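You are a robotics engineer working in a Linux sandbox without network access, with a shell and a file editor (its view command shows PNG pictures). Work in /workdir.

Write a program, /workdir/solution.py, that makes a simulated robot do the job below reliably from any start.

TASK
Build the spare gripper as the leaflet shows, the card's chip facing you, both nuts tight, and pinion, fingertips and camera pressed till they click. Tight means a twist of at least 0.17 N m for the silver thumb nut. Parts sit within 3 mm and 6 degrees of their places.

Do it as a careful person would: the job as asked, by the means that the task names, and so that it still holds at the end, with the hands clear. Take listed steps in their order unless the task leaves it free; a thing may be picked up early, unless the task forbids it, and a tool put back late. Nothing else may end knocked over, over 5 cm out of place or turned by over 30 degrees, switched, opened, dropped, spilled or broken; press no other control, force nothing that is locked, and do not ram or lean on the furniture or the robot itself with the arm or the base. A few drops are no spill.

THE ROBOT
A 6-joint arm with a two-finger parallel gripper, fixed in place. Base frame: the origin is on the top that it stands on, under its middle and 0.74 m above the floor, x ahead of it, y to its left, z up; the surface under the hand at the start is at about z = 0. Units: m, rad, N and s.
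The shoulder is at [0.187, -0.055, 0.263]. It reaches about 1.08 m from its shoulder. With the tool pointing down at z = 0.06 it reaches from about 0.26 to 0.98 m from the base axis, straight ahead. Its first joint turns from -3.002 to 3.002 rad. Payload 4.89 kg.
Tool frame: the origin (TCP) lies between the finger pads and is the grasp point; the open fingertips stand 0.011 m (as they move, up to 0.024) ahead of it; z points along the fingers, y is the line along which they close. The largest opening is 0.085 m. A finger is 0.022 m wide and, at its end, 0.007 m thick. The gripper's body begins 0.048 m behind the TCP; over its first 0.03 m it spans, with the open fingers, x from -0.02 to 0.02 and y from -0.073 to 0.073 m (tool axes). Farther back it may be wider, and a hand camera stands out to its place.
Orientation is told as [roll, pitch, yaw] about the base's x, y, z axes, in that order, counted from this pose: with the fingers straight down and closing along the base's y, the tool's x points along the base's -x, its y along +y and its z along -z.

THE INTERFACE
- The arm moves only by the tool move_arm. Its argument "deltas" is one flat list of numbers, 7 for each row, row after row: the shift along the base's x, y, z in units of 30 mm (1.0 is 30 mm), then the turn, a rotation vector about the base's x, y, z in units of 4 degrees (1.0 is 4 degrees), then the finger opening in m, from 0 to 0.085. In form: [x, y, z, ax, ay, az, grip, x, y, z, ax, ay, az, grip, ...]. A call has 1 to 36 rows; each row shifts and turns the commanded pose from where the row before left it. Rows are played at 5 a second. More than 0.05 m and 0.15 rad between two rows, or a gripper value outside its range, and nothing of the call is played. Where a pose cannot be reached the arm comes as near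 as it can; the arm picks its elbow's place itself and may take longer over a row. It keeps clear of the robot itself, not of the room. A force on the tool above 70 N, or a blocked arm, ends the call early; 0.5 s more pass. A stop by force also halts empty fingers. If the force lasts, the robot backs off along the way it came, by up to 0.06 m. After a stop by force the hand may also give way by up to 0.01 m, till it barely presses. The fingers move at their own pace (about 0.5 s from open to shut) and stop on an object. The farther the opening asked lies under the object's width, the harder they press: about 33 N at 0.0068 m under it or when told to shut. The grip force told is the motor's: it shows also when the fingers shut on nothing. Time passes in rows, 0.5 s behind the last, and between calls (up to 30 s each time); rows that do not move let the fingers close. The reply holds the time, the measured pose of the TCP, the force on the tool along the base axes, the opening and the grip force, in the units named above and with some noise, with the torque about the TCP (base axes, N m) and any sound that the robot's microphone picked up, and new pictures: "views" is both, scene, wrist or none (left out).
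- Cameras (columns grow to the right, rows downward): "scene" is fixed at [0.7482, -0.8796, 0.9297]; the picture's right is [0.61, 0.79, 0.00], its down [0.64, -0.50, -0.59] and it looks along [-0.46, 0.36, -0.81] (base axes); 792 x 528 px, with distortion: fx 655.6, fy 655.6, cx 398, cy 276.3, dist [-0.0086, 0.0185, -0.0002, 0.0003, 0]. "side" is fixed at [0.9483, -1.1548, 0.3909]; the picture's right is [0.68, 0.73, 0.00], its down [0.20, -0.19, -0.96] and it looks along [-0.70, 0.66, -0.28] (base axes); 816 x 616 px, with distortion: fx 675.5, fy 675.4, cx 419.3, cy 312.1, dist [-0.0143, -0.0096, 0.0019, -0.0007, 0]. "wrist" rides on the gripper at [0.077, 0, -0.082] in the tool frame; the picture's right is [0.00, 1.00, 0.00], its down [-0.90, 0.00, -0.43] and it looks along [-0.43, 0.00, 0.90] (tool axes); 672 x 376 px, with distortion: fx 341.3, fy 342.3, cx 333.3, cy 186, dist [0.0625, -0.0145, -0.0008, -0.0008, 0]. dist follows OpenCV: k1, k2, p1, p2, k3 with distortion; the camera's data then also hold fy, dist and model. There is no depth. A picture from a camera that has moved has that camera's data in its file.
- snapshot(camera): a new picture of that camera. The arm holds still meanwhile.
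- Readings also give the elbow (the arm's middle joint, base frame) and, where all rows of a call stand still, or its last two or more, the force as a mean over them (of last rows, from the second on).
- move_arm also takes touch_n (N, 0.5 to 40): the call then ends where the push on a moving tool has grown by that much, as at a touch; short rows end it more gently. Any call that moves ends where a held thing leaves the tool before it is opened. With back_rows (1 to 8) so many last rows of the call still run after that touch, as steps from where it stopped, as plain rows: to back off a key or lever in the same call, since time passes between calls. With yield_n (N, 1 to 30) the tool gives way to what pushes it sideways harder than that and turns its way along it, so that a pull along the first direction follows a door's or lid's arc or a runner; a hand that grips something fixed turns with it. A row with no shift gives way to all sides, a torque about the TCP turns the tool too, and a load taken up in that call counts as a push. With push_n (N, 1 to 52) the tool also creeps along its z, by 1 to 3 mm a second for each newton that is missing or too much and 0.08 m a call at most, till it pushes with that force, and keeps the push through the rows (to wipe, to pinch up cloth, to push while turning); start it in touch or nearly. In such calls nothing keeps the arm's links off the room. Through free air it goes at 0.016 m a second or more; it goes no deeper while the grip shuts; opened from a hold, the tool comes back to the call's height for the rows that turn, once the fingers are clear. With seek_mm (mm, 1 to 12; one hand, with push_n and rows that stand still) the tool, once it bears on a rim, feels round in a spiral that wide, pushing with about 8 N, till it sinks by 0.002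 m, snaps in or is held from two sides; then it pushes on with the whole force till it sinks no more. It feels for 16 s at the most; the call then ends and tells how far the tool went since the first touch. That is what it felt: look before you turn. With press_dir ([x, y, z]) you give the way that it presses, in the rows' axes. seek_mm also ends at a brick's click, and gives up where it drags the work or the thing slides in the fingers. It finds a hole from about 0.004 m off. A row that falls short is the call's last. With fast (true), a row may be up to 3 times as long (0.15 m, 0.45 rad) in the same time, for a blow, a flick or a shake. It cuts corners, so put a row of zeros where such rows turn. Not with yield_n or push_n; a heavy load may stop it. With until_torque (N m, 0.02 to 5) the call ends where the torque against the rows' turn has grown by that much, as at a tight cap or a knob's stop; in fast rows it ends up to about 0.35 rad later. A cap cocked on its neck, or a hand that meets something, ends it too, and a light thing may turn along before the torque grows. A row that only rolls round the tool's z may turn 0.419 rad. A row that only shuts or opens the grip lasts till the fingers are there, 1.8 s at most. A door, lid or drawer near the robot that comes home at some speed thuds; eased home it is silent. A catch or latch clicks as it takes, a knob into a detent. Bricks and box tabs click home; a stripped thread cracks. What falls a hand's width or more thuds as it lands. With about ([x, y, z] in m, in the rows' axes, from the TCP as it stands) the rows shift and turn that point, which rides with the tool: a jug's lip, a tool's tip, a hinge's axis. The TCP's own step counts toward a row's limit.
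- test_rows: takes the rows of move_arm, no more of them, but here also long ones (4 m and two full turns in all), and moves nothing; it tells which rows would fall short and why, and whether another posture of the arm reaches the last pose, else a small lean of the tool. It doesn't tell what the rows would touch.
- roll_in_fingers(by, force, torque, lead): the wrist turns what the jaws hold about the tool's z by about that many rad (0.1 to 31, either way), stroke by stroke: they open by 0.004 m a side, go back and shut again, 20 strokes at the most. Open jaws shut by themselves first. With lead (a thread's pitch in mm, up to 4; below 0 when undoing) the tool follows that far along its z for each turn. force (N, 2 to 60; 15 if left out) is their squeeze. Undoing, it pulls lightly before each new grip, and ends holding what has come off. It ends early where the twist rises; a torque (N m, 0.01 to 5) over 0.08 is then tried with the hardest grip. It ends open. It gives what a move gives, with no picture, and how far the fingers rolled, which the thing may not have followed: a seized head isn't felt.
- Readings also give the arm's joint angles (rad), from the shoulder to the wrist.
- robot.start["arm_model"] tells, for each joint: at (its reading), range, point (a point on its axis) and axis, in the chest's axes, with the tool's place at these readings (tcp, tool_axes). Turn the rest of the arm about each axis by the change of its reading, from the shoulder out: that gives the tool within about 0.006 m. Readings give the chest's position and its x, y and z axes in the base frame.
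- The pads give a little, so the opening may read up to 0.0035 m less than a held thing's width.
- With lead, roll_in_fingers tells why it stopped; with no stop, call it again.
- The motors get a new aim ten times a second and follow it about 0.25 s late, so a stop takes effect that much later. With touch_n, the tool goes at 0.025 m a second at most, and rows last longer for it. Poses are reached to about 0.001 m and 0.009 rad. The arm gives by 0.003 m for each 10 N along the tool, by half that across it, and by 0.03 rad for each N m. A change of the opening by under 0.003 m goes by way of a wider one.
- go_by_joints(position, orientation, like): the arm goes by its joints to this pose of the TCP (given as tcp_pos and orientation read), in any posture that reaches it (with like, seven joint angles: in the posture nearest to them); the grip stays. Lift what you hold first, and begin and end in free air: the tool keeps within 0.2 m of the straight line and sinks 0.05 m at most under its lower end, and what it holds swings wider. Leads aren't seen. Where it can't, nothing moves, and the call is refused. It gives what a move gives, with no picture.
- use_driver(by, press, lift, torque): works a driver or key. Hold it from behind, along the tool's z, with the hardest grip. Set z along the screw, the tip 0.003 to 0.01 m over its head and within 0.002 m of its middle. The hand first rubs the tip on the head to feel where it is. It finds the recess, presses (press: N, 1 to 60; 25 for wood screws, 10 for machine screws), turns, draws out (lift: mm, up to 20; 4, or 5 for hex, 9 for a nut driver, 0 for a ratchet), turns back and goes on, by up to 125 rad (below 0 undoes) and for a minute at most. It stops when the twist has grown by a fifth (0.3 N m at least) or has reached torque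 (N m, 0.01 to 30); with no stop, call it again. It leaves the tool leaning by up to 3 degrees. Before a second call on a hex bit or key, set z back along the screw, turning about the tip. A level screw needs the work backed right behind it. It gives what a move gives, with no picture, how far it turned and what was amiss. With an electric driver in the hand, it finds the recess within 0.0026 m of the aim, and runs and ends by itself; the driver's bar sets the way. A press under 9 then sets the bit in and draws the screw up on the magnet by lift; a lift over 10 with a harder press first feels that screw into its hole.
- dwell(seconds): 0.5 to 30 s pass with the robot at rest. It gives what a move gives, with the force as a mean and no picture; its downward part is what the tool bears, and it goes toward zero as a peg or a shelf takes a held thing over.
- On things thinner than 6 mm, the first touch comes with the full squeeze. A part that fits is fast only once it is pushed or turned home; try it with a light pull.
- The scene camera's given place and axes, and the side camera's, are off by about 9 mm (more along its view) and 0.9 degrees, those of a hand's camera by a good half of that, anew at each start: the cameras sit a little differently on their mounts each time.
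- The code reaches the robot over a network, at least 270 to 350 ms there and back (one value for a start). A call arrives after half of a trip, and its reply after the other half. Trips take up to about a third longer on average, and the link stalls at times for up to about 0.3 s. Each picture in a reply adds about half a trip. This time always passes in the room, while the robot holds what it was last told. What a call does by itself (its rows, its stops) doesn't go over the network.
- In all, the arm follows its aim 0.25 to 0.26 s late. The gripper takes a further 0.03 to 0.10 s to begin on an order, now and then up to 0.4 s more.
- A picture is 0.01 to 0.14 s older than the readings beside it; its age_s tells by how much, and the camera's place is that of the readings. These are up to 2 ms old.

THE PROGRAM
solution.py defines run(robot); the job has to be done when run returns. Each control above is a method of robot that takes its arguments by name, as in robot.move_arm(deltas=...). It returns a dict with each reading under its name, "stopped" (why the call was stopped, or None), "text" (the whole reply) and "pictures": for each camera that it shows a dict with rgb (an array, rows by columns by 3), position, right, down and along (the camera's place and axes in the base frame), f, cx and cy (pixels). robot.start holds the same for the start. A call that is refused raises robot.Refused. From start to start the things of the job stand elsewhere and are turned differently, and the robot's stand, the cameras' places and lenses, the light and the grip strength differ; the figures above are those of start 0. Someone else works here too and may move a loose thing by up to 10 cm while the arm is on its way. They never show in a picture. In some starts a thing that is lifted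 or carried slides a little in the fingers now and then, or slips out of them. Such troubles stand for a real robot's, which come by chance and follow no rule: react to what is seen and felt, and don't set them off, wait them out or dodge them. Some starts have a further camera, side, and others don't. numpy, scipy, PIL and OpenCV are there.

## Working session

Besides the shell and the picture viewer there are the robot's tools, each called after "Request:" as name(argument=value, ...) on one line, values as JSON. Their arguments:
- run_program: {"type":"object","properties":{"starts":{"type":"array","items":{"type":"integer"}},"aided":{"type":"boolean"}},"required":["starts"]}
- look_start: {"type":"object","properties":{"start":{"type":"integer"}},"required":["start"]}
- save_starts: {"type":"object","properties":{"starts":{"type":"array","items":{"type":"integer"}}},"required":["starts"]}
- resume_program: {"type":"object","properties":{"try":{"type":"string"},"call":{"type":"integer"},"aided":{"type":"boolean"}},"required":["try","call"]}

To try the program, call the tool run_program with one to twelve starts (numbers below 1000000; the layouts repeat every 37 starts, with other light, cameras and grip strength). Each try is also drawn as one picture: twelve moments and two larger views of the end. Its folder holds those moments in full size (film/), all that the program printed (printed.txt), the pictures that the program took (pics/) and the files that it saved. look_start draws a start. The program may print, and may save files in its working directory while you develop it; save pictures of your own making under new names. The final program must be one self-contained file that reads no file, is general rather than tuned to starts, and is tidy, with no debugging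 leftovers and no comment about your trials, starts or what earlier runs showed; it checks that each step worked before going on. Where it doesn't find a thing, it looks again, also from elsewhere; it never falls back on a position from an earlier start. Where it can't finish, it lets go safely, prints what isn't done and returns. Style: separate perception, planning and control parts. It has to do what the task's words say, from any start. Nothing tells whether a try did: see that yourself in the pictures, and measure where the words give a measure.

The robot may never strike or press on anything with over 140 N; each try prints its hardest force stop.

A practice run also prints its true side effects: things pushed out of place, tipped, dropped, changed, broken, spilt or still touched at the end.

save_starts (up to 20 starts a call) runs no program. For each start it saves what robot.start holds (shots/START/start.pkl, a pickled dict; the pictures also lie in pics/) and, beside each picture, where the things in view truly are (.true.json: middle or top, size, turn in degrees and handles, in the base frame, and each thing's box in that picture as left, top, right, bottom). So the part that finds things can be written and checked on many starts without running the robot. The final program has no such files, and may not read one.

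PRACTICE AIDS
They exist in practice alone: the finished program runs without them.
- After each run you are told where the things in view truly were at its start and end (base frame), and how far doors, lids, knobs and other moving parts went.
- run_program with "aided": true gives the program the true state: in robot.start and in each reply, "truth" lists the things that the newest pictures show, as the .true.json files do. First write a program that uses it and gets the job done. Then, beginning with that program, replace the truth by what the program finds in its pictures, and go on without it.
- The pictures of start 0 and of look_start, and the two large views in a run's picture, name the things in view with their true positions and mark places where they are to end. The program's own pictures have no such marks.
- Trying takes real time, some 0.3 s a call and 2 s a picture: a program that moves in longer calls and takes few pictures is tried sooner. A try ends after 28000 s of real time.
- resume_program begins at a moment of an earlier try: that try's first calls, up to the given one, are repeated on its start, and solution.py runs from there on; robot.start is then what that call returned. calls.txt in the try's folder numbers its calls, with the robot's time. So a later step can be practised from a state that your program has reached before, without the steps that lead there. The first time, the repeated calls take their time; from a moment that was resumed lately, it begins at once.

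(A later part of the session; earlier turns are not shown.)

```bash
cd /workdir && cat src/70_job.py
```

```text
# ======================================================================================
# Control: the job
# ======================================================================================

MOVES_PER_STEP = 24
SEATED = 1.5 * MM  # a part that is felt to stand no higher than this is home
ENTERED = 3 * MM  # a part that has gone this far down its pin stays on it
SLIDE_ALLOWED = 1.3 * MM
OFFSETS = (0, 2.5, -2.5, 5, -5, 0, 7.5, -7.5)  # where (mm) to feel for a hole, miss after miss, in the plane of the pads


class Builder:
    """Takes the steps in their order; each is checked, and tried anew where it failed."""

    def __init__(self, robot):
        self.world = World()
        self.arm = Arm(robot, self.world)
        self.lookout = Lookout(self.arm, self.world, robot.start)
        self.tried = []  # the tool poses at which, in this step, the fingers have gone for a part
        self.misses = 0  # how often the part in the hand has failed to go in
        self.has_slid = False  # the part in the hand has moved between the pads
        self.missing = None  # where to look first for the step's part, if it has gone astray

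    def build(self):
        self.lookout.survey()
        for step in STEPS:
            self.mount(step)
        self.inspect()

    def mount(self, step):
        if step.name in self.world.done: return  # DEV
        checkpoint(self, step.name)  # DEV
        self.arm.fastened, self.tried, self.misses, hindrances = False, [], 0, 0
        for _ in range(MOVES_PER_STEP):
            self.arm.wary = hindrances > 0
            try:
                if self.arm.held:
                    self.deliver(step)
                elif self.missing is not None:
                    self.find_again(step)
                elif self.misses and step.base:
                    self.remount(step.base)
                else:
                    self.fetch(step)
            except Lost as lost:
                trace("LOST", lost.place / MM)  # DEV
                self.missing = lost.place
            except Hindered:
                trace("HINDERED", __import__("sys").exc_info()[1], self.arm.tool[:3, 3] / MM)  # DEV
                hindrances += 1
                if hindrances > 3:
                    raise
            if step.name in self.world.done:
                return
        raise Trouble(f"the {step.name} would not go into its place")

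    def remount(self, name):
        """Makes sure that a mounted part is still in its place, and puts it back if it is not."""
        step = next(step for step in STEPS if step.name == name)
        self.world.done.remove(name)
        self.missing = self.world.goal(step).middle
        self.mount(step)
        self.misses = 0

    # ---- picking up

    def first_in_reach(self, stances, shunned=()):
        """The first of the stances that the arm can travel to, and that is like none of the shunned poses; or None."""
        shunned = list(shunned)
        for stance in itertools.islice(stances, 600):
            if not any(alike(stance.tool, tool, 12 * MM, 7 * DEG) for tool in shunned):
                if self.arm.can_travel(stance.tool):
                    return stance
                shunned.append(stance.tool)
        return None

    def find_again(self, step):
        """Finds a part that has gone astray; it may have fallen into its own place."""
        if norm((self.missing - self.world.goal(step).middle)[:2]) < 0.02:
            self.accept(step, self.views_of(step))
        else:
            self.lookout.search(step.kind, self.missing)
            self.missing = None

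    def fetch(self, step):
        """Picks up a part for the step."""
        arm = self.arm
        if not any(thing.kind is step.kind for thing in self.world.loose):
            self.lookout.search(step.kind, apply(self.world.housing.frame, (0.1, 0, 0)))
        pick = (self.first_in_reach(picks_for(arm.model, self.world, step), self.tried)
                or self.first_in_reach(picks_for(arm.model, self.world, step)))
        if pick is None:
            return self.dislodge(next(thing for thing in self.world.loose if thing.kind is step.kind))
        self.tried.append(pick.tool)
        trace(step.name, "pick", pick.part.middle / MM, "w", pick.grip.width / MM, "yaw", yaw_of(pick.tool) / DEG, "lean", lean_of(pick.tool) / DEG, pick.grip.merit, pick.merit)  # DEV
        try:
            self.grasp(pick)
        except Lost:
            self.world.loose.remove(pick.site.part)
            raise
        self.world.loose.remove(pick.site.part)
        self.misses, self.has_slid = 0, False
        if step.kind in SLOTS and slant_of(arm.part.frame) < 20 * DEG:
            arm.move(shifted(arm.aim, 18 * MM * arm.part.frame[:3, 2]))
        arm.rise(picture=True)

    def dislodge(self, part):
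        """Draws a part that can't be gripped into the open."""
        arm = self.arm
        drag = self.first_in_reach(drags(arm.model, self.world, part), self.tried)
        if drag is None:
            raise Trouble(f"the {part.kind.name} can't be gripped where it lies")
        trace("  DRAG", part.kind.name, part.middle / MM, drag.shift / MM, yaw_of(drag.tool) / DEG, lean_of(drag.tool) / DEG)  # DEV
        self.tried.append(drag.tool)
        arm.travel(raised(drag.tool, 8 * MM), 0.0)
        if arm.lower(14 * MM, 3):
            arm.push(5, [shifted(arm.aim, share * drag.shift) for share in np.linspace(0, 1, 21)])
        trace("  dragged", (arm.tool - drag.tool)[:3, 3] / MM, arm.force)  # DEV
        self.world.loose.remove(part)
        self.missing = part.middle + drag.shift
        arm.rise()

    def sight(self, part, sure):
        """The part as the present picture shows it. It counts as lost if it should be seen and is not."""
        view, things = self.lookout.look(), self.world.things
        seen = refit(part, [view], things)
        mark = support(seen, [view], things, unseen=None)
        trace("  sight", (seen.middle - part.middle) / MM, mark)  # DEV
        keep("sight", view, [seen], things)  # DEV
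        if mark is not None and mark < sure:
            raise Lost(part.middle)
        return seen if mark is not None and mark > 0.35 else part

    def grasp(self, pick):
        """Comes down round a part, looking at it on the way, and closes on it."""
        arm, grip = self.arm, pick.grip
        arm.travel(arm.above(pick.tool), pick.opening, picture=True)
        part = self.sight(pick.part, 0.3)
        hover = part.corners[:, 2].max() + 0.012 - lowest(hand_at(pick.tool, pick.opening))
        for height in (hover, 0.0):
            tool = raised(part.frame @ grip.tool, height)
            if not arm.move(tool, touch_n=6, picture=height > 0) and arm.tool[2, 3] > tool[2, 3] + 1.5 * MM:
                arm.rise()
                raise Lost(part.middle)
            if height == 0:
                arm.settle(tool, within=0.7 * MM)
            part = self.sight(part, 0.15)
        arm.set_opening(0.0)
        trace("  closed", arm.opening / MM, arm.force)  # DEV
        if abs(arm.opening - grip.width) > 3.5 * MM:
            arm.set_opening(pick.opening)
            raise Lost(part.middle)
        arm.held = grip.as_seen(arm.tool, part)

    def grip_has_changed(self):
        """Checks how the part lies in the hand. If it has moved, this is noted, and the hand is clear of the work."""
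        arm, before, start = self.arm, self.arm.held, self.arm.aim
        part, pivot = before.part_at(np.eye(4)), before.pivot_at(np.eye(4))
        views = [self.lookout.look_in_hand()]
        keep("hold", views[0], [part])  # DEV
        if find_slid(part, views, pivot) or (part.kind is CARD and chip_is_opposite(part, views)):
            views = self.lookout.look_at_load()
            slid = find_slid(part, views, pivot)
            trace("  SUSPECT", part.kind.name, slid is not None)  # DEV
            for view in views: keep("load", view, [slid or part])  # DEV
            if slid:
                arm.held, self.has_slid = before.as_seen(np.eye(4), slid), True
                trace("  SLID", (inverse(arm.held.tool) @ before.tool)[:3, 3] / MM, turn_between(before.tool, arm.held.tool) / DEG, support(slid, views))  # DEV
            if part.kind is CARD and chip_is_opposite(slid or part, views):
                arm.held = arm.held.turned_round()
                trace("  card turned round")  # DEV
            if arm.held is before:
                arm.move(start, touch_n=5, picture=True)
        return arm.held is not before

    # ---- putting down

    def deliver(self, step):
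        """Takes the held part to its place; where this grip doesn't allow that, to a free spot for a new grip."""
        arm = self.arm
        self.grip_has_changed()
        sites = list(targets(self.world, step))
        if step.kind.stands and self.misses + self.has_slid >= (1 if step.base else 2):
            sites = sites[1:]
        put = self.first_in_reach(puts_for(arm.model, self.world, sites, arm.held))
        if put is None:
            raise Trouble(f"the {step.kind.name} can't be put down as it is held")
        trace("  put", "goal" if put.site.step else "BENCH", put.part.frame[2, :3], "yaw", yaw_of(put.tool) / DEG, "lean", lean_of(put.tool) / DEG, put.merit)  # DEV
        arm.travel(arm.above(put.tool), picture=True)
        if self.grip_has_changed():
            return
        if put.site.step:
            self.insert(step, put)
        else:
            self.set_down(put.tool)
            raise Lost(put.part.middle)

    def set_down(self, tool):
        """Lowers the held part onto the bench, which it meets a little under this pose, and lets go."""
        arm = self.arm
        if arm.move(raised(tool, 4 * MM), touch_n=4):
            arm.lower(SET_DOWN_DROP + 8 * MM, 2)
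        arm.ease()
        arm.let_go(3 * MM)
        arm.move(raised(arm.aim, 0.04), touch_n=6)

    def insert(self, step, put):
        """Lines the held part up over its place, presses it home and lets go. It stays held if it won't go in."""
        arm, world = self.arm, self.world
        foot = inverse(arm.held.tool)[:3, 3]
        slide = self.measure_slide(step.side, [self.lookout.look()]) if step.side else np.zeros(3)
        goal = world.goal(step)
        aside = OFFSETS[self.misses % len(OFFSETS)] * MM * unit(np.cross(put.tool[:3, 1], (0, 0, 1)))
        mouth = shifted(put.tool, slide + aside + (0, 0, (step.depth + 3) * MM))
        arm.move(mouth, touch_n=5, picture=True)
        if self.grip_has_changed():
            return
        arm.settle(mouth, foot)
        arm.fastened = False
        if not self.press_home(step, goal):
            self.misses += 1
            arm.ease()
            arm.rise(picture=True)
            return
        arm.ease()
        if step.side:
            self.slide_home(step)
        arm.let_go(PUT_GAP)
        self.missing = goal.middle
        if step.fixing == "screws":
            self.tighten(step, THREAD_LENGTH)
        else:
            arm.move(raised(arm.aim, 0.06), picture=True)
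        self.accept(step, [self.lookout.look()])

    def press_home(self, step, goal):
        """Lowers the held part and feels for its place. True if it has gone in, or too far to be pulled off."""
        arm = self.arm
        seat = goal.frame[2, 3] + (THREAD_LENGTH if step.fixing == "screws" else 0.0)

        def gap():
            return lowest([arm.part]) - seat if step.kind.reversible else arm.part.frame[2, 3] - seat

        arm.lower(gap() + 3 * MM, 4)
        trace("  touch", gap() / MM, arm.force, arm.fastened)  # DEV
        for _ in range(4):
            if arm.push(8) < MM or gap() < 0.5 * MM:
                break
        trace("  push", gap() / MM, arm.force, arm.fastened)  # DEV
        if gap() > SEATED:
            arm.push(10, seek_mm=3)
            trace("  seek", gap() / MM, arm.force, arm.fastened, arm.reply["stopped"])  # DEV
        if step.fixing == "clicks" and not arm.fastened and abs(gap()) < 4 * MM:
            arm.push(14)
            trace("  harder", gap() / MM, arm.force, arm.fastened)  # DEV
        is_centred = norm((arm.part.frame - goal.frame)[:2, 3]) < 3.2 * MM
        if arm.fastened or (is_centred and -2 * SEATED < gap() < (step.depth * MM - ENTERED if step.base else SEATED)):
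            return True
        views, things = [self.lookout.look()], self.world.things
        seen = find_on_seat(goal, step.depth * MM, views, things)
        trace("  by sight", (seen.frame[2, 3] - seat) / MM, support(seen, views, things), support(arm.part, views, things))  # DEV
        keep("pressed", views[0], [seen], things)  # DEV
        is_low = abs(seen.frame[2, 3] - seat) < max(2.5, 0.25 * step.depth) * MM
        return is_low and support(seen, views, things) > max(0.55, support(arm.part, views, things) - 0.1)

    def upright_hand(self, step, height, opening):
        """The upright tool pose on the axis of the step's part, with the fingertips this high over its foot."""
        foot = self.world.goal(step).frame[:3, 3]
        return tool_pose(foot + (0, 0, height + fingertip_lead(opening)), yaw_of(self.arm.aim))

    def tighten(self, step, height):
        """Screws down a nut that stands so high over its seat, till it is tight."""
        arm, width = self.arm, np.ptp(NUT.shape.corners[:, 0])
        seated = self.upright_hand(step, 8 * MM, width)
        tool = raised(seated, height)
        if lean_of(arm.aim) > 3 * DEG or norm(arm.aim[:3, 3] - tool[:3, 3]) > 0.012:
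            arm.travel(raised(tool, 0.025), width + 10 * MM)
        arm.move(tool, touch_n=6)
        arm.settle(tool)
        for _ in range(8):
            arm.screw(25, NUT_TORQUE, THREAD_PITCH_MM)
            height = arm.tool[2, 3] - seated[2, 3]
            trace("  screw", (arm.tool - seated)[:3, 3] / MM, arm.force, arm.reply["stopped"])  # DEV
            if arm.fastened and height > 3 * MM:
                arm.screw(-np.pi, NUT_TORQUE, -THREAD_PITCH_MM)
            elif arm.fastened or height < -3 * MM:
                break
        arm.move(raised(arm.aim, 0.06), picture=True)

    def press_on(self, step):
        """Presses a part with the shut fingers till it clicks."""
        arm = self.arm
        arm.travel(self.upright_hand(step, step.kind.shape.high[2] + 0.015, 0.0), 0.0)
        arm.lower(0.02, 4)
        for force in (15, 25, 35):
            if not arm.fastened:
                arm.push(force)
                trace("  PRESS", force, arm.tool[2, 3] / MM, arm.fastened)  # DEV
        arm.rise()
        if not arm.fastened:
            raise Trouble(f"the {step.name} does not click")

    # ---- checking

    def views_of(self, step):
        return self.lookout.look_round(self.world.goal(step).middle, leans=(0, 15 * DEG))

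    def accept(self, step, views):
        """Counts the step as done if its part is seen in its place; else fastens it, or finds where it is."""
        world = self.world
        if step.side and len(views) > 1:
            self.measure_slide(step.side, views)
        goal, things = world.goal(step), world.things
        part = find_on_seat(goal, step.depth * MM, views, things)
        mark, height = support(part, views, things), part.frame[2, 3] - goal.frame[2, 3]
        trace("  placed", (part.frame - goal.frame)[:3, 3] / MM, mark, len(views), self.arm.fastened)  # DEV
        for view in views: keep("placed", view, [part], things)  # DEV
        if len(views) == 1 and (mark < 0.45 or height > 2 * MM):
            return
        if mark < 0.35:
            self.lookout.search(step.kind, goal.middle)
        elif step.fixing == "clicks" and not self.arm.fastened and height < step.depth * MM - ENTERED / 2:
            return self.press_on(step)
        elif step.fixing == "screws" and not self.arm.fastened and height < THREAD_LENGTH + 2 * MM:
            return self.tighten(step, height)
        elif step.kind is CARD and chip_is_opposite(part, views, things):
            world.loose.append(part.at(part.frame @ upright(0, 0, 0, np.pi)))
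        elif height > 2.5 * MM:
            world.loose.append(part)
        else:
            world.done.append(step.name)
        self.missing = None

    def measure_slide(self, side, views):
        """Notes how far a rack has slid, from what the views show of it and its parts. Returns the change."""
        world, shifts = self.world, []
        things, along = world.things, world.housing.frame[:3, 1]
        for part in world.mounted(side)[:2]:
            pivot = shifted(world.housing.frame, part.middle - world.housing.frame[:3, 3])
            seen = fit(part, views, things, ON_ITS_RUNNER, pivot, reaches=(8, 4, 2, 1.5))
            if support(seen, views, things) > 0.45:
                shifts.append((seen.middle - part.middle) @ along)
        change = np.mean(shifts) if shifts else 0.0
        world.slides[side] += change
        trace("  slide", side, np.array(shifts) / MM, world.slides[side] / MM)  # DEV
        return change * along

    def slide_home(self, step):
        """Moves the held part, and the rack that it slides with, along the runner to its place."""
        arm, world = self.arm, self.world
        world.slides[step.side] = 0.0
        along = world.housing.frame[:3, 1]
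        for _ in range(5):
            way = (world.goal(step).middle - arm.part.middle) @ along
            if abs(way) < 0.4 * MM:
                break
            arm.play([shifted(arm.aim, 0.75 * np.clip(way, -2 * MM, 2 * MM) * along)], touch_n=6)
        world.slides[step.side] = (arm.part.middle - world.goal(step).middle) @ along
        trace("  slid home", way / MM, arm.force)  # DEV

    def inspect(self):
        """Looks the gripper over, and sets right a rack that has slid."""
        world = self.world
        checkpoint(self, "inspect")  # DEV
        for attempt in range(3):
            views = self.lookout.look_round(apply(world.housing.frame, (0, 0, 0.1)), 0.24, (-10 * DEG, 0))
            for side in world.slides:
                self.measure_slide(side, views)
            astray = [step for step in STEPS if step.kind is TIP and abs(world.slides[step.side]) > SLIDE_ALLOWED]
            for view in views: keep("inspect", view, world.things)  # DEV
            if not astray or attempt == 2:
                break
            for step in astray:
                self.nudge(step)
        things = world.things
        for step in STEPS:
            if support(fit(world.goal(step), views, things, ON_ITS_SEAT), views, things, unseen=1.0) < 0.15:
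                world.done.remove(step.name)
        trace("inspect", [f"{t.kind.name[:4]}{support(fit(t, views, world.things, ON_ITS_SEAT), views, world.things, -1):.2f}" for t in world.mounted()])  # DEV

    def nudge(self, step):
        """Takes hold of a mounted part and slides it, with its rack, to its place."""
        arm, world = self.arm, self.world
        site = next(targets(world, step))
        for pick in itertools.islice(transfers(arm.model, world, [site.part], site, FIRM), 1):
            self.grasp(pick)
            self.slide_home(step)
            arm.let_go(PUT_GAP)
            arm.rise()

    def leave(self):
        """Puts down what is still in the hand, and takes the hand away from the work."""
        arm, world = self.arm, self.world
        if arm.held:
            step = next(step for step in STEPS if step.name not in world.done)
            put = self.first_in_reach(puts_for(arm.model, world, list(targets(world, step))[1:], arm.held))
            tool = put.tool if put else shifted(arm.aim, np.r_[world.free_spot(), 0] - arm.part.middle)
            tool = raised(tool, max(0.0, SET_DOWN_DROP - lowest(arm.carried(tool))))
            arm.travel(arm.above(tool))
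            self.set_down(tool)
        if world.housing:
            arm.travel(tool_pose(apply(world.housing.frame, (0.12, 0, 0.28)), yaw_of(arm.aim)))


def run(robot):
    builder = Builder(robot)
    for part_of_job in (builder.build, builder.leave):
        try:
            part_of_job()
        except (Trouble, Hindered, Lost) as trouble:
            print("Stopped:", trouble)
    undone = [step.name for step in STEPS if step.name not in builder.world.done]
    print("Not done: " + ", ".join(undone) if undone else "The gripper is built.")
```

```bash
cd /workdir && cat src/60_arm.py src/65_lookout.py
```

```text
# ======================================================================================
# Control: the arm
# ======================================================================================

OVERRUN = 0.04  # about how far the hand goes on after a part has left it
GIVE = np.array([0.15, 0.15, 0.3]) * MM  # how far each newton bends the downward tool aside


class Trouble(Exception):
    """The job can't be finished."""


class Hindered(Exception):
    """A move didn't get through, or a grip didn't take; it may be tried anew."""


class Lost(Exception):
    """A part is no longer where it was known to be; it should be near this place."""

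    def __init__(self, place):
        self.place = np.array(place)


class Arm:
    """Moves the arm by rows, and keeps track of the pose that those rows have commanded."""

    def __init__(self, robot, world):
        self.robot, self.world = robot, world
        self.reply = robot.start
        self.model = ArmModel(robot.start)
        self.aim = self.tool
        self.doubt = 1.0
        self.asked_opening = WIDE_OPEN
        self.held = None  # the grip on the part in the hand
        self.wary = False  # a move has been stopped, so loads are carried high
        self.fastened = False  # a nut was felt to get tight, or a catch heard to take and not to come loose

    @property
    def tool(self):
        turn = Rotation.from_euler("xyz", self.reply["orientation"]).as_rotvec()
        return pose(self.reply["tcp_pos"], turn) @ FINGERS_DOWN

    @property
    def opening(self):
        return self.reply["opening"]

    @property
    def force(self):
        return np.array(self.reply.get("mean force", self.reply["force"]))

    @property
    def stop(self):
        """Why the last call ended early, if it did."""
        return self.reply["stopped"] or ("a pose was out of reach" if "out of reach" in self.reply["text"] else "")

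    @property
    def part(self):
        return self.held.part_at(self.tool)

    def carried(self, tool):
        """The hand, and what it holds, at a pose."""
        if self.held:
            return hand_at(tool, self.held.width) + [self.held.part_at(tool)]
        return hand_at(tool, self.asked_opening)

    def _call(self, control, **arguments):
        try:
            self.reply = control(**arguments)
        except self.robot.Refused as refusal:
            raise Hindered(refusal) from None
        trace_reply(self.reply)  # DEV
        for line in self.reply["text"].splitlines():
            for sound in re.findall("snap|pop", line) if line.startswith("heard") else ():
                self.fastened = sound == "snap"

    def _deltas(self, poses):
        rows = [[*(end[:3, 3] - start[:3, 3]) / 0.03, *turn_between(start, end) / (4 * DEG), self.asked_opening]
                for start, end in zip([self.aim] + poses, poses)]
        return [float(number) for row in rows for number in row]

    def _track(self):
        """Brings the aim toward what the readings tell of it; they lie about half a millimetre apart."""
        load = self.force if norm(self.force) > 2.5 else np.zeros(3)
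        error = self.tool[:3, 3] - GIVE * load - self.aim[:3, 3]
        gain = 1.0 if norm(error) > 3 * MM else self.doubt / (self.doubt + 1)
        self.doubt = min(1.0, self.doubt * (1 - gain) + 0.15) if gain < 1 else 1.0
        self.aim = shifted(self.aim, gain * error)
        if norm(turn_between(self.aim, self.tool)) > 0.015:
            self.aim[:3, :3] = self.tool[:3, :3]

    def play(self, poses, still=0, picture=False, **options):
        """Runs through the poses, then stands for some rows. True if nothing stopped the arm."""
        start, poses = self.tool, list(poses)
        poses += [poses[-1] if poses else self.aim] * (still + picture)
        while poses:
            batch, poses = poses[:36], poses[36:]
            views = "wrist" if picture and not poses else "none"
            self._call(self.robot.move_arm, deltas=self._deltas(batch), views=views, **options)
            self.aim = batch[-1]
            if self.stop or "push_n" in options:
                self.doubt = 1e3
                break
        self._track()
        if self.held and (self.opening < 0.3 * self.held.width or "left the tool" in self.stop):
            back = start[:3, 3] - self.tool[:3, 3]
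            place, self.held = self.part.middle + min(norm(back), OVERRUN) * unit(back), None
            raise Lost(place)
        return not self.stop

    @property
    def stride(self):
        return 0.025 if self.held else 0.04

    def move(self, target, **options):
        return self.play(course([self.aim, target], 5 * MM if "touch_n" in options else self.stride), **options)

    def above(self, tool):
        """The pose over this one at which the hand is clear: with a load just so, else over everything."""
        if self.held and not self.wary:
            return overhead(tool, self.carried(tool), CARRY_LEVEL, self.world.things)
        return overhead(tool, self.carried(tool), self.world.ceiling, self.world.scenery)

    def rise(self, **options):
        if not self.move(self.above(self.aim), **options):
            raise Hindered(self.stop)

    def can_travel(self, target):
        """Asks the robot whether it could travel to the pose, and rise again a little nearer to its base."""
        across = crossing(self.model, self.world, self.aim, target, self.above)
        down = [blend(across[-1], target, share) for share in np.linspace(0, 1, 9)]
        inward = -5 * MM * unit(target[:3, 3] * (1, 1, 0))
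        poses = across[::1 + len(across) // 16] + down + [shifted(tool, inward) for tool in down[::-1]]
        try:
            return "fall short" not in self.robot.test_rows(deltas=self._deltas(poses))["text"]
        except self.robot.Refused:
            return False

    def travel(self, target, opening=None, **options):
        """Up, across and down to the target; empty fingers take the given opening once they are clear."""
        if opening is not None and self.above(self.aim)[2, 3] > self.aim[2, 3] + 0.01:
            self.rise()
        self.asked_opening = self.asked_opening if opening is None else opening
        across = crossing(self.model, self.world, self.aim, target, self.above)
        poses = [step for stops in ([self.aim, across[0]], across, [across[-1], target])
                 for step in course(stops, self.stride, softly=abs(stops[-1] - target).max() < 0.01)]
        if not self.play(poses, **options):
            raise Hindered(self.stop)

    def settle(self, target, point=(0, 0, 0), within=0.35 * MM):
        """Small moves till a point that rides with the tool is where the target would have it."""
        for _ in range(4):
            error = apply(target, point) - apply(self.tool, point)
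            if norm(error[:2]) < within and abs(error[2]) < 0.7 * MM:
                break
            if not self.play([shifted(self.aim, 0.75 * error)], touch_n=6):
                break

    def set_opening(self, opening, **options):
        self.asked_opening = float(np.clip(opening, 0.0, WIDE_OPEN))
        self.play([], still=3, **options)

    def let_go(self, gap):
        self.held = None
        self.set_opening(self.opening + 2 * gap)

    def lower(self, way, force):
        """Goes slowly down till it touches. True if it did."""
        return not self.play([raised(self.aim, -drop) for drop in np.arange(2 * MM, way + MM, 2 * MM)], touch_n=force)

    def push(self, force, poses=(), **options):
        """Pushes downward, standing or on its way through the poses. Returns how far the tool sank."""
        before = self.tool[2, 3]
        self.play(poses, still=5, push_n=force, press_dir=[0.0, 0.0, -1.0], **options)
        return before - self.tool[2, 3]

    def ease(self):
        """Takes the load off the tool without moving what it holds."""
        self.play([], still=3)
        for _ in range(4):
            if norm(self.force) < 1.8:
                break
            self.play([shifted(self.aim, 0.9 * GIVE * self.force)], still=3)

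    def screw(self, angle, torque, pitch_mm):
        """Turns what lies between the fingers along its thread, at most till the twist rises to the torque."""
        self._call(self.robot.roll_in_fingers, by=angle, force=15, torque=torque, lead=pitch_mm)
        self.asked_opening = min(WIDE_OPEN, self.opening)
        self.doubt = 1e3
        self._track()
        self.fastened = angle > 0 and "rose to the torque" in self.stop

    def picture(self):
        """The wrist camera's picture of this moment."""
        if "wrist" not in (self.reply.get("pictures") or {}):
            self.play([], picture=True)
        return self.reply["pictures"]["wrist"]


# ======================================================================================
# Control: taking the wrist camera to where it can see
# ======================================================================================

LOOSE = {COVER: 1, HOLDER: 1, FINGER: 2, MOTOR: 1, PINION: 1, SPACER: 2, STOP: 2, CAMERA: 1, TIP: 2, RACK: 2,
         NUT: 2, ROLLER: 2}
WORK_RADIUS = 0.5  # the kit lies this near to the housing
PLUMB = 25.5 * DEG  # with the tool leaning so, the wrist camera looks straight down
DOWNWARD = [(yaw * DEG, lean) for lean in (PLUMB, PLUMB / 2, 0) for yaw in (0, -180, -90)]
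ASLANT = [(yaw * DEG, lean) for lean in (0, PLUMB / 2) for yaw in (-90, -180, 0)]
# Points in the housing's frame from over which the whole work area is seen, and others between them.
STATIONS = [(-0.08, -0.28), (0.13, -0.33), (0.13, -0.11), (0.13, 0.11), (0.13, 0.33), (-0.04, 0.2)]
FURTHER_STATIONS = [(-0.08, 0.12), (0.03, 0.3), (0.12, 0.2), (0.16, 0), (0.1, -0.22), (0.03, -0.4), (-0.08, -0.15)]


class Lookout:
    """Takes pictures from fitting places, and tells the world what they show."""

    def __init__(self, arm, world, start):
        self.arm, self.world = arm, world
        scene = View(start["pictures"]["scene"])
        self.bench_middle = scene.points_at(scene.centre, 0.0)[0]
        self.mount = inverse(arm.tool) @ View(start["pictures"]["wrist"]).told
        self.correction = np.eye(4)
        self.first_views = []  # of the bare housing

    @property
    def work_area(self):
        return Zone(self.world.housing.middle, WORK_RADIUS)

    def look(self):
        picture = self.arm.picture()
        return View(picture, hand_at(self.arm.tool, self.arm.opening)[:1], self.correction)

    def look_in_hand(self):
        """The present view, in the tool's frame."""
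        view = View(self.arm.picture(), hand_at(np.eye(4), self.arm.opening)[:1])
        view.camera = self.mount @ self.correction
        return view

    def look_at_load(self):
        """Three views in the tool's frame, a little apart and clear of the work."""
        high, views = raised(self.arm.above(self.arm.aim), 0.01), []
        self.arm.move(high)
        for aside in (-5 * MM, 5 * MM, 0.0):
            self.arm.move(high @ pose((aside, aside, 0)), picture=True)
            views.append(self.look_in_hand())
        return views

    def look_at(self, target, distance, angles):
        """A list of one view of a point, with the first of the yaws and leans that the arm can take; or of none."""
        for tool in viewpoints(self.arm.model, self.mount, np.array(target), distance, angles, self.world.things):
            if self.arm.can_travel(tool):
                self.arm.travel(tool, WIDE_OPEN, picture=True)
                return [self.look()]
        return []

    def look_round(self, target, distance=0.19, leans=(-15 * DEG, 0, 15 * DEG)):
        """Views of a point from three sides, the side that is nearest for the wrist first."""
        sides = np.array([30, -80, -190]) * DEG + np.arctan2(target[1], target[0]) + 67 * DEG
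        backward = self.arm.model.spin(self.arm.aim, tool_pose(self.arm.aim[:3, 3], sides[1])) > 0
        return [view for side in (sides[::-1] if backward else sides) for view in self.look_at(
            target, distance, [(side + off * DEG, lean) for lean in leans for off in (0, -25, 25)])]

    def look_over(self, stations, angles):
        return [view for x, y in stations
                for view in self.look_at(apply(self.world.housing.frame, (x, y, 0)), 0.34, angles)]

    def calibrate(self, housing, views, reaches):
        """Fits the housing, and with it how the wrist camera really sits on its mount."""
        housing = fit(housing, views, self.world.loose, camera_freedom=CAMERA_PLAY, reaches=reaches)
        self.correction = inverse(views[0].told) @ views[0].camera
        return housing

    def find_housing(self):
        """Finds the housing, and returns views from all round it."""
        for shift in ((0, 0), (0, 0.25), (0, -0.25), (0.2, 0), (-0.15, 0), (0.1, 0.1), (0.1, -0.1)):
            views = self.look_at(self.bench_middle + (*shift, 0), 0.48, DOWNWARD)
            found = detect(HOUSING, views, [], Zone(self.bench_middle, 1.0), least=0.3)
            if not found:
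                continue
            housing = self.calibrate(found[0], views, (6, 4, 3, 2))
            for yaw, aside in ((0, -0.07), (0, 0.07), (-60, 0), (-120, 0), (-180, 0.05), (-240, 0)):
                views += self.look_at(apply(housing.frame, (0, aside, 0.055)), 0.215, [(yaw * DEG, 0)])
                housing = self.calibrate(housing, views, (25, 6, 3, 2))
            ways = [fit(housing.at(housing.frame @ upright(0, 0, 0, yaw)), views, reaches=(2,)) for yaw in (0, np.pi)]
            housing = self.calibrate(likeliest(ways, views), views, (3, 2, 1.5))
            trace("housing", housing.frame[:3, 3] / MM, yaw_of(housing.frame) / MM, [support(housing, [v]) for v in views])  # DEV
            if len(views) > 3 and support(housing, views) > 0.5:
                self.world.housing = housing
                return views
            self.correction = np.eye(4)
        raise Trouble("the housing was not found")

    def survey(self):
        """Finds the housing, the leaflet and the loose parts."""
        world = self.world
        near = self.first_views = self.find_housing()
        views = self.look_at(apply(world.housing.frame, (-0.17, -0.03, 0)), 0.5, DOWNWARD)
        world.leaflets = find_leaflet(views, world.housing)
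        views += self.look_over(STATIONS, DOWNWARD)
        world.housing = self.calibrate(world.housing, near + views, (6, 4, 3, 2, 1.5, 1.5))
        world.leaflets = find_leaflet(views, world.housing) or world.leaflets
        if not self.find_parts(views):
            trace("SECOND ROUND", [t.kind.name[:4] for t in world.loose])  # DEV
            views += self.look_over(FURTHER_STATIONS, ASLANT)
            self.find_parts(views)
        trace("survey", world.housing.frame[:2, 3] / MM, yaw_of(world.housing.frame) / MM, len(world.loose), [f"{t.kind.name[:4]}{support(t, views, world.things):.2f}" for t in world.loose + world.leaflets])  # DEV
        for view in near: keep("housing", view, [world.housing])  # DEV
        for view in views: keep("survey", view, world.things)  # DEV

    def find_parts(self, views):
        """Adds the parts that are still missing from the world. True if none is missing now."""
        world, complete = self.world, True
        for kind, count in LOOSE.items():
            missing = count - sum(thing.kind is kind for thing in world.loose)
            found = detect(kind, views, world.things, self.work_area, missing) if missing else []
            complete &= len(found) == missing
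            world.loose += filled_holder(found[0], views, world.things) if found and kind is HOLDER else found
        return complete

    def search(self, kind, place):
        """Looks for a part that is not among the known ones, near a place first, and adds it to the world."""
        if not (kind in SLOTS and self.find_in_holder(kind)) and not any(map(self.examine, self.clues(kind, place))):
            raise Trouble(f"the {kind.name} was not found")

    def clues(self, kind, place):
        """Yields what may be a stray part, looking from ever more places."""
        world, spot = self.world, np.array([place[0], place[1], 0.005])

        def on_bench(views, zone):
            self.review(views, Zone(zone.middle, 0.13))
            for view in views: keep("search", view, [Thing(kind, pose(zone.middle))], world.things)  # DEV
            return filter(self.is_new, detect(kind, views, world.things, zone, 2, kind.rests, least=0.4))

        def askew(views, zone):
            for view in views: keep("askew", view, [Thing(kind, pose(zone.middle))], world.things)  # DEV
            trace("  ASKEW", kind.name, zone.middle / MM)  # DEV
            return filter(self.is_new, detect_askew(kind, views, world.things, zone, 3))

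        above = self.look_at(spot, 0.3, DOWNWARD)
        yield from on_bench(above, Zone(spot, 0.2))
        around = self.look_round(spot + (0, 0, 0.02), 0.24)
        yield from on_bench(around, Zone(spot, 0.2))
        yield from askew(above + around, Zone(spot, 0.13))
        yield from on_bench(self.look_over(STATIONS, DOWNWARD), self.work_area)
        middle = world.housing.middle
        yield from askew(self.look_at(middle, 0.24, DOWNWARD) + self.look_round(middle, 0.22), Zone(middle, 0.14))
        yield from on_bench(self.look_over(FURTHER_STATIONS, ASLANT), self.work_area)

    def is_new(self, part):
        """False for a feature of the housing that looks like the part."""
        housing = self.world.housing
        return housing.distance(part.middle[None])[0] > 0.015 or support(part, self.first_views, [housing]) < 0.35

    def review(self, views, zone):
        """Takes a closer look at the loose parts in a zone that the views don't show where they were."""
        world = self.world
        for part in [thing for thing in world.loose if zone.holds(thing.middle) and thing.kind not in (HOLDER, *SLOTS)]:
            if support(fit(part, views, world.things), views, world.things, unseen=1.0) < 0.25:
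                trace("  REVIEW", part.kind.name, part.middle / MM)  # DEV
                world.loose.remove(part)
                self.examine(part, 0.12)

    def find_in_holder(self, kind):
        """Adds the card or the bracket to the world if it stands in the holder, which may have been moved."""
        world = self.world
        holder = next((thing for thing in world.loose if thing.kind is HOLDER), None)
        place = (holder or world.housing).middle
        views = self.look_round(place + (0, 0, 0.02)) if holder else []
        if holder is None or support(fit(holder, views, world.things), views, world.things) < 0.4:
            inmates = [thing for thing in world.loose if holder and thing.kind in SLOTS and overlap(thing, holder)]
            world.loose = [thing for thing in world.loose if thing is not holder and thing not in inmates]
            self.search(HOLDER, place)
            holder = world.loose[-1]
            world.loose += [in_slot(holder, inmate.kind) for inmate in inmates]
            views = self.look_round(holder.middle + (0, 0, 0.02))
        part = refit(in_slot(holder, kind), views, world.things)
        trace("  in holder", kind.name, support(part, views, world.things))  # DEV
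        for view in views: keep("holder", view, [part], world.things)  # DEV
        if support(part, views, world.things) < 0.35:
            return False
        world.loose.append(part)
        return True

    def examine(self, guess, radius=0.03):
        """Adds a part to the world as close views from all round show it. False if they don't bear it out."""
        kind, known, zone = guess.kind, self.world.things, Zone(guess.middle, radius)
        views = self.look_round(guess.middle)
        found = detect(kind, views, known, zone, 1, kind.rests, least=0.45)
        mark = support(found[0], views, known) if found else 0.0
        if mark < 0.7:
            found += [part for part in detect_askew(kind, views, known, zone)
                      if support(part, views, known) > max(0.53, mark + 0.12)]
        found = list(filter(self.is_new, found))[-1:]
        self.world.loose += [righted(part, views, known) for part in found]
        trace("  examine", kind.name, guess.middle / MM, guess.frame[2, :3], mark, [(t.middle / MM, t.frame[2, :3], support(t, views, known)) for t in found])  # DEV
        for view in views: keep("examine", view, found or [guess], known)  # DEV
        return bool(found)
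```

```bash
cd /workdir && cat dev/env2.py dev/devtail.py dev/show.py dev/steps.py tmp/n15.py
```

```text
import sys,pickle,json,glob,time; sys.path.insert(0,'/workdir/dev')
for f in sorted(glob.glob('/workdir/src/*.py')): exec(compile(open(f).read(),f,'exec'))
from mont import mont
np.set_printoptions(precision=1,suppress=True,linewidth=170)
def tool_of(read):
    T=np.eye(4); T[:3,:3]=Rotation.from_euler('xyz',read['orientation']).as_matrix()@FINGERS_DOWN[:3,:3]; T[:3,3]=read['tcp_pos']; return T
def load(path):
    out=[]
    for d in pickle.load(open(path,'rb')):
        r=d['read']; v=View(d['pictures']['wrist'],[Thing(jaws_at(round(r['opening']*1000)),tool_of(r))]); v.tag=d['tag']; out.append(v)
    return out
def draw(view,things,scale=2,crop=None,gain=1.2,gamma=1.0,others=None,names=False):
    im=(255*(np.clip(view.image,0,255)/255.)**gamma).astype(np.uint8)
    im=cv2.resize(cv2.convertScaleAbs(im,alpha=gain),None,fx=scale,fy=scale,interpolation=cv2.INTER_CUBIC)
    al=[np.zeros((0,2))]
    for t in things:
        _,uv,n=visible_edges(view,t,things if others is None else others); al.append(uv)
        for p in uv: cv2.circle(im,tuple(((p+0.5)*scale*4-2).astype(int)),3,(255,0,255),-1,cv2.LINE_AA,2)
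        if names and len(uv): cv2.putText(im,t.kind.name[:6],tuple((uv.max(0)*scale).astype(int)),0,0.5,(255,255,0),1)
    if crop:
        al=np.vstack(al)
        if len(al)==0: return im[:10,:10]
        lo=np.maximum((al.min(0)-crop)*scale,0).astype(int); hi=((al.max(0)+crop)*scale).astype(int); im=im[lo[1]:hi[1],lo[0]:hi[0]]
    return im
NAMES={'gear motor':MOTOR,'teal cover plate':COVER,'blue spacer':SPACER,'steel roller':ROLLER,'red end stop':STOP,'toothed rack':RACK,'orange finger':FINGER,'green circuit card':CARD,'camera bracket':BRACKET,'brass pinion':PINION,'rubber fingertip':TIP}
def truth(s):
    return [Thing(NAMES[t['name']],upright(*t['centre'][:2],t['foot_top_z'][0],t['yaw']*DEG)) for t in json.load(open(f'/workdir/shots/{s}/pics/000_scene.true.json'))['things']]
KINDS={k.name:k for k in (HOUSING,HOLDER,MOTOR,PINION,SPACER,ROLLER,STOP,RACK,COVER,NUT,BRACKET,CARD,FINGER,TIP,CAMERA,LEAFLET,BASE_PLATE)}
def unstate(s):
    if s[0]=='thing': return Thing(KINDS[s[1]],np.array(s[2]))
    if s[0]=='array': return np.array(s[1])
    if s[0]=='dict': return {k:unstate(x) for k,x in s[1].items()}
    if s[0]=='list': return [unstate(x) for x in s[1]]
    return s[1]
def devpkl(run): return pickle.load(open(f'/workdir/runs/{run}/dev.pkl','rb'))
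def kept_view(k):
    p=dict(k['picture'],rgb=cv2.imdecode(np.frombuffer(k['picture']['rgb'],np.uint8),1))
    r=[Thing(jaws_at(round(k['rider'][1]*1000)),k['rider'][0])] if k['rider'] else []
    v=View(p,r); v.camera=k['camera']; v.tag=k['tag']; v.call=k['call']
    v.things=[Thing(KINDS[t[0]],t[1]) for t in k['things']]; v.others=[Thing(KINDS[t[0]],t[1]) for t in k['others']]
    return v
def kept(run,tag=None,lo=0,hi=10**9): return [kept_view(k) for k in devpkl(run)['kept'] if tag in (None,k['tag']) and lo<=k['call']<=hi]
def state(run,name):
    s=devpkl(run)['states'][name]; return {k:unstate(v) for k,v in s['builder'].items()},ArmModel(s['start'])

def world_at(run,name):
    s=devpkl(run)['states'][name]; return World(**{k.replace('scenery','leaflets'):unstate(v) for k,v in s['world'].items()}),ArmModel(s['start'])
def trace(*a): pass
def keep(*a): pass


# ---- development harness
import pickle as _pickle, time as _time, base64 as _b64, traceback as _tb
_KEPT=[]; _LINES=[]; _CALLS=[0]; _T0=_time.time(); _SHOW=[]
KINDS={k.name:k for k in (HOUSING,HOLDER,MOTOR,PINION,SPACER,ROLLER,STOP,RACK,COVER,NUT,BRACKET,CARD,FINGER,TIP,CAMERA,LEAFLET,BASE_PLATE)}
def _fmt(x):
    if isinstance(x,(float,np.floating)): return f"{x:.2f}"
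    if isinstance(x,(list,tuple,np.ndarray)): return "["+" ".join(_fmt(v) if not isinstance(v,(float,np.floating)) or abs(v)<1 else f"{v:.1f}" for v in x)+"]"
    return str(x)
def trace(*a): _LINES.append(f"{_CALLS[0]:4d} "+" ".join(_fmt(x) for x in a))
_PLAIN=('time','tcp_pos','orientation','force','moment','opening','finger_force','joint angles','elbow','chest position','chest axes','mean force','joints allow','stopped in row','hardest press','stops so far')
_REPLIES=[]
def trace_reply(r):
    _REPLIES.append((_CALLS[0],{k:v for k,v in r.items() if k not in('pictures',)}))
    ex=[l[:230] for l in r['text'].split('\n') if not l.startswith(_PLAIN) or (l.startswith('stopped in row') and 'as much as was asked' not in l)]
    if ex: trace("     >",*ex)
def _pack(t): return (t.kind.name,t.frame,getattr(t.kind,'opening',None))
def keep(tag,view,things,others=()):
    _KEPT.append(dict(tag=tag,call=getattr(view,'call',_CALLS[0]),picture=view.picture,camera=view.camera,rider=getattr(view,'hand',None),things=[_pack(t) for t in things],others=[_pack(t) for t in others]))
_view_init=View.__init__
def _init(self,picture,riders=(),*a,**k):
    _view_init(self,picture,riders,*a,**k); self.call=_CALLS[0]
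    self.picture=dict(picture,rgb=cv2.imencode('.png',picture['rgb'])[1].tobytes())
    self.hand=(riders[0].frame,_REPLIES[-1][1]['opening']) if len(riders) else None
View.__init__=_init
_STATES={}
def _state(v):
    if isinstance(v,Thing): return ('thing',v.kind.name,v.frame.tolist())
    if isinstance(v,np.ndarray): return ('array',v.tolist())
    if isinstance(v,dict): return ('dict',{k:_state(x) for k,x in v.items()})
    if isinstance(v,list): return ('list',[_state(x) for x in v])
    return ('plain',float(v) if isinstance(v,np.floating) else v)
def _unstate(s):
    if s[0]=='thing': return Thing(KINDS[s[1]],np.array(s[2]))
    if s[0]=='array': return np.array(s[1])
    if s[0]=='dict': return {k:_unstate(x) for k,x in s[1].items()}
    if s[0]=='list': return [_unstate(x) for x in s[1]]
    return s[1]
def checkpoint(b,name):
    _STATES[name]=dict(call=_CALLS[0],world={k:_state(v) for k,v in vars(b.world).items()},lookout={k:_state(getattr(b.lookout,k)) for k in('bench_middle','mount','correction')},arm={k:_state(getattr(b.arm,k)) for k in('aim','doubt','asked_opening')},start=_START[0])
class _Counting:
    def __init__(s,robot): s._r=robot; s.start=robot.start; s.Refused=robot.Refused
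    def __getattr__(s,n):
        f=getattr(s._r,n)
        def g(**k):
            _CALLS[0]+=1; return f(**k)
        return g
_START=[None]; _run=run; _RESUME=None; _EXPERIMENT=None
def run(robot):
    robot=_Counting(robot)
    try:
        if _RESUME:
            _CALLS[0]=_RESUME['call']; _START[0]=_RESUME['start']
            def resumed(b,robot):
                robot.start=dict(robot.start,**_RESUME['start'])
                b.world=World(**{k:_unstate(v) for k,v in _RESUME['world'].items()}); b.arm=Arm(robot,b.world)
                b.lookout=Lookout.__new__(Lookout); b.lookout.arm=b.arm; b.lookout.world=b.world; b.misses=0; b.tried=[]; b.has_slid=False; b.missing=None
                for part in('lookout','arm'):
                    for k,v in _RESUME[part].items(): setattr(getattr(b,part),k,_unstate(v))
            Builder.__init__=resumed; Lookout.survey=lambda self:None
        else: _START[0]={k:robot.start[k] for k in('arm_model','chest position')}
        if _EXPERIMENT: _EXPERIMENT(Builder(robot))
        else: _run(robot)
    except Exception:
        trace(_tb.format_exc()); print(_tb.format_exc()[-600:])
    finally:
        trace('real time',_time.time()-_T0,'cpu',_time.process_time(),'rss',__import__('resource').getrusage(0).ru_maxrss//1024)
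        open('trace.txt','w').write("\n".join(_LINES)+"\n")
        _pickle.dump(dict(kept=_KEPT,states=_STATES,replies=_REPLIES),open('dev.pkl','wb'))
"""show.py RUN LO HI [scale] [crop] [cols]: kept views with the believed pose drawn"""
exec(open('/workdir/dev/env2.py').read())
a=sys.argv[1:]; scale=float(a[3]) if len(a)>3 else 3; crop=int(a[4]) if len(a)>4 else 30; cols=int(a[5]) if len(a)>5 else 6
ims=[];lab=[]
for v in kept(a[0],None,int(a[1]),int(a[2])):
    if crop:
        t=v.things[0]; uv=v.pixels_of(t.corners); lo=np.clip(uv.min(0)-crop,0,v.size-20); hi=np.clip(uv.max(0)+crop,20,v.size)
        im=draw(v,v.things[:1],scale,gain=1.0,gamma=0.6,others=v.others)[int(lo[1]*scale):int(hi[1]*scale),int(lo[0]*scale):int(hi[0]*scale)]
    else: im=draw(v,v.things,scale,gain=1.0,gamma=0.7,others=v.others or None)
    ims.append(im); lab.append(f"{v.call} {v.tag[:5]} {support(v.things[0],[v],v.others):.2f}")
mont(ims,cols,1.0,out='/workdir/tmp/a.png',gain=1.1,labels=lab)
"""steps.py RUN... : one line per step, and everything unusual"""
import sys,re,glob
for run in sys.argv[1:]:
  for d in sorted(glob.glob('/workdir/runs/'+run)):
    print('==',d.split('/')[-1]); row=''
    try: lines=open(d+'/trace.txt').read().split('\n')
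    except OSError: print('no trace'); continue
    for l in lines:
        m=re.match(r' *(\d+) +(.*)',l)
        if not m:
            if l.strip(): print(l[:200])
            continue
        n,t=m.groups(); w=t.split()
        nums=lambda: re.findall(r'-?\d+\.\d+',t)
        if ' pick ' in t:
            if row: print(row)
            v=nums(); name=t.split(' pick')[0]; row=f"{n} {name[0]+name.split()[-1][:7] if ' ' in name else name} w{float(v[3]):.0f} y{float(v[4]):.0f} l{float(v[5]):.0f} s"
        elif w[0]=='sight': row+=(w[-1][1:] if w[-1]!='None' else '-')
        elif w[0]=='closed': pass
        elif w[0]=='put': row+=f" {'' if w[1]=='goal' else 'BENCH'}>y{float(w[w.index('yaw')+1]):.0f}"
        elif w[0] in('touch','push','seek','harder'): row+=f" {w[0][0].upper() if w[0] in('seek','harder') else w[0][0]}{float(w[1]):.1f}"
        elif w[0]=='placed': v=nums(); row+=f" P{float(v[2]):.1f}/{v[3][1:]}"+('' if w[-2]=='1' else 'x'+w[-2])+('!' if w[-1]=='True' else '')
        elif w[0]=='screw': row+=f" n{float(nums()[2]):.1f}"+('T' if 'rose to the torque' in t else '' if t.endswith('None') else ' '+t[t.rindex(']')+1:][:90])
        elif w[0]=='slide': row+=' sl'+t[t.index('['):].replace(' ',',')
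        elif t.startswith('slid home'): row+=f" h{float(w[2]):.1f}"
        elif t.startswith('> fingers rolled') or t=='> heard: snap' or w[0]=='housing': pass
        else:
            if row: print(row)
            row=''; print('  ',n,t[:330])
    if row: print(row)
import sys; ids=list(map(int,sys.argv[1:])); __name__='x'
exec(open('tmp/mc.py').read())
import collections
O=pickle.load(open('tmp/mc_0.pkl','rb'))
def case(i):
    r,name,frame,res=O[i]; step=next(s for s in STEPS if s.name==name); w,m=world(r,name); w.loose.remove(next(t for t in w.loose if t.kind is step.kind)); p=Thing(step.kind,frame); w.loose.append(p); return w,m,step,p
def why(m,tool,things):
    a=m.angles_for(tool)
    if a is None: return 'reach'
    b=(a<m.limits[:,0])|(a>m.limits[:,1])
    if b.any(): return f'limit{np.flatnonzero(b)}'
    if m.solve(tool) is None: return 'wall/bench'
    for t in things:
        if m.solve(tool,[t]) is None: return 'arm-'+t.kind.name
for i in ids:
    w,m,step,p=case(i); n=collections.Counter()
    for pinch in PINCHES:
        if pinch.kind is not p.kind: continue
        src=site_of(p,np.pi if pinch.roll else 15*DEG)
        for att in pinch.attitudes():
            fs=src.frames_for(att)
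            if not fs: n[pinch.width,'att']+=1; continue
            gs=sorted(pinch.grips(att,[src.floor_in(fs[0])],BARE),key=lambda g:-g.merit)
            if not gs: n[pinch.width,'nogrip']+=1; continue
            for f in fs:
                y=why(m,f@gs[0].tool,w.things)
                if y: n[pinch.width,y]+=1
                else: n[pinch.width,'ok' if any(stances(w,src,[(f,0)],g,BARE.gaps) for g in gs[:6]) else 'room']+=1
    print(i,step.name,p.middle/MM,p.frame[2,:3],round(yaw_of(p.frame)/DEG),{k:v for k,v in n.items() if k[1]!='att'},flush=True)
```

```bash
cd /workdir && cat dev/ex_drop3.py && sed -n '1,400p' runs/030_start79/trace.txt | cut -c1-220 | awk '$1>=160 && $1<=345' | head -120
```

```text
_WHICH={(0.337, -0.741): 0, (0.326, -0.722): 1, (0.334, -0.663): 2, (0.334, -0.733): 0, (0.352, -0.661): 1, (0.338, -0.681): 2}
_GROUPS=[['motor','pinion','left spacer','right spacer','back roller','cover','left nut'],['left rack','right rack','left finger','right finger','left fingertip','right fingertip','left end stop'],['motor','front roller','right end stop','bracket','camera','card']]
_NEEDS={'pinion':'motor','camera':'bracket','left finger':'left rack','right finger':'right rack','left fingertip':'left finger','right fingertip':'right finger','cover':'right spacer','left nut':'cover','right nut':'cover'}
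def experiment(b):
    arm,w=b.arm,b.world; b.lookout.survey(); checkpoint(b,'motor')
    cover=next(t for t in w.loose if t.kind is COVER); rng=np.random.default_rng(int(abs(cover.middle[0])*1e6))
    group=_GROUPS[_WHICH[min(_WHICH,key=lambda k:norm(np.array(k)-cover.middle[:2]))]]; dropped=set(); deliver=b.deliver
    def dropping(step):
        if step.name in dropped: return deliver(step)
        dropped.add(step.name)
        near=sorted(w.loose,key=lambda t:norm(t.middle-arm.part.middle)-t.kind.shape.radius)[:4]
        for _ in range(60):
            other=near[rng.integers(len(near))]
            spot=other.corners[rng.integers(len(other.corners))]+rng.normal(0,0.005,3)
            if spot[0]>0.45 or spot[0]<0.2: continue
            tool=upright(0,0,0,rng.uniform(-0.4,0.4))@arm.aim
            tool=shifted(tool,(spot-arm.held.part_at(tool).middle)*(1,1,0)); tool=arm.above(shifted(tool,(0,0,-tool[2,3])))
            if arm.model.solve(tool,w.things) is not None and arm.can_travel(tool): break
        else: return deliver(step)
        arm.travel(tool); place=arm.part.middle; trace('DROP',step.name,place/MM,'on',other.kind.name)
        arm.let_go(8*MM); arm.play([],still=5); raise Lost(place+rng.normal(0,0.015,3))
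    b.deliver=dropping
    for step in STEPS:
        if step.name not in group or (step.name in _NEEDS and _NEEDS[step.name] not in w.done): continue
        try: b.mount(step)
        except (Trouble,Hindered) as e:
            trace('FAILED',step.name,e); print('FAILED',step.name,e); b.missing=None
            try:
                if arm.held: arm.travel(arm.above(shifted(arm.aim,np.r_[w.free_spot(),0]-arm.aim[:3,3]))); arm.let_go(8*MM)
            except (Lost,Hindered): arm.held=None
    print(w.done)
 161   push 0.08 [-0.50 1.4 7.1] False
 168   placed [0.50 0.29 0.29] 0.94 1 False
 169   DRAG bracket [168.9 -206.3 44.1] [40.0 0.00 0.00] 120.00 20.00
 173   dragged [39.5 -0.03 -25.6] [-0.71 0.04 4.0]
 182   in holder bracket 0.72
 185   DRAG bracket [168.9 -206.6 44.1] [40.0 0.00 0.00] -0.00 20.00
 188   dragged [40.6 -0.22 -33.4] [0.16 -0.22 0.06]
 198   in holder bracket 0.75
 199 bracket pick [163.9 -206.4 44.3] w 27.50 yaw -3.02 lean 20.45 0.62 0.27
 201   sight [0.92 0.18 -0.02] 0.84
 202   sight [0.13 -0.16 0.00] 0.92
 204   sight [-1.1 0.03 -0.07] 0.80
 205   closed 27.60 [0.00 -0.05 0.34]
 209 DROP bracket [225.8 -198.6 119.9] on finger
 211 LOST [245.5 -215.3 109.9]
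 219   in holder bracket 0.10
 232   examine bracket [212.6 -132.5 6.7] [0.00 -1.00 0.08] 0.74 [[[212.4 -132.1 6.7] [-0.00 -1.00 0.08] 0.74]]
 234 bracket pick [212.4 -132.1 6.7] w 72.60 yaw 146.66 lean 20.47 -0.84 0.09
 235   sight [-0.03 -0.49 -0.00] 0.73
 236   sight [-0.23 0.15 -0.00] 0.72
 238   sight [-0.80 0.51 -0.00] 0.81
 239   closed 73.20 [0.17 -0.17 0.12]
 241   put BENCH [0.00 -1.00 0.08] yaw -60.00 lean 20.37 0.50
 248 LOST [430.6 -549.9 12.7]
 257   in holder bracket 0.07
 270   examine bracket [432.2 -549.5 6.7] [-0.00 -1.00 0.08] 0.67 [[[432.2 -549.4 6.7] [-0.00 -1.00 0.08] 0.67]]
 271 bracket pick [432.2 -549.4 6.7] w 27.50 yaw 28.97 lean 35.56 0.68 0.42
 274   sight [0.25 0.23 -0.00] 0.77
 275   sight [0.10 0.32 -0.00] 0.75
 277   sight [-0.61 -0.29 0.00] 0.75
 278   closed 27.90 [-0.01 -0.10 0.11]
 280   put goal [0.00 0.00 1.0] yaw 0.02 lean 49.86 0.49
 287   touch 5.77 [0.40 0.80 -0.60] False
 288   push -0.36 [-2.8 -0.99 3.4] False
 292   placed [0.57 0.05 -1.1] 0.87 1 False
 293 card pick [162.1 -281.5 31.0] w 35.80 yaw 178.13 lean 0.62 0.96 0.17
 295   sight [-0.19 -0.37 -0.01] 0.80
 296   sight [-0.19 0.10 0.00] 0.77
 299   sight [0.31 -0.22 0.00] 0.77
 300   closed 35.80 [0.11 -0.03 1.3]
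 304 DROP card [248.0 -205.3 107.8] on finger
 306 LOST [268.3 -202.7 103.9]
 316   in holder card 0.00
 328   examine card [303.0 -200.7 1.5] [0.00 -1.0 -0.00] 0.78 [[[303.0 -200.3 1.5] [0.00 1.0 0.00] 0.78]]
 329 card pick [303.0 -200.3 1.5] w 35.80 yaw 10.39 lean 0.00 -0.11 0.28
 332   sight [0.15 -0.01 -0.00] 0.86
 333   sight [-0.30 0.22 0.00] 0.75
 335   sight [0.44 -0.14 -0.00] 0.50
 336   closed 36.40 [0.07 0.27 4.5]
 337      > stopped in row 1: the force on the tool passed its limit at 70 N (the readings are from after the stop); the commanded pose is now the measured one
 337 HINDERED stopped in row 1: the force on the tool passed its limit at 70 N (the readings are from after the stop); the commanded pose is now the measured one [288.1 -203.2 23.2]
 341   SUSPECT card False
 343   put BENCH [0.00 1.0 0.00] yaw -60.00 lean 0.11 0.50
```

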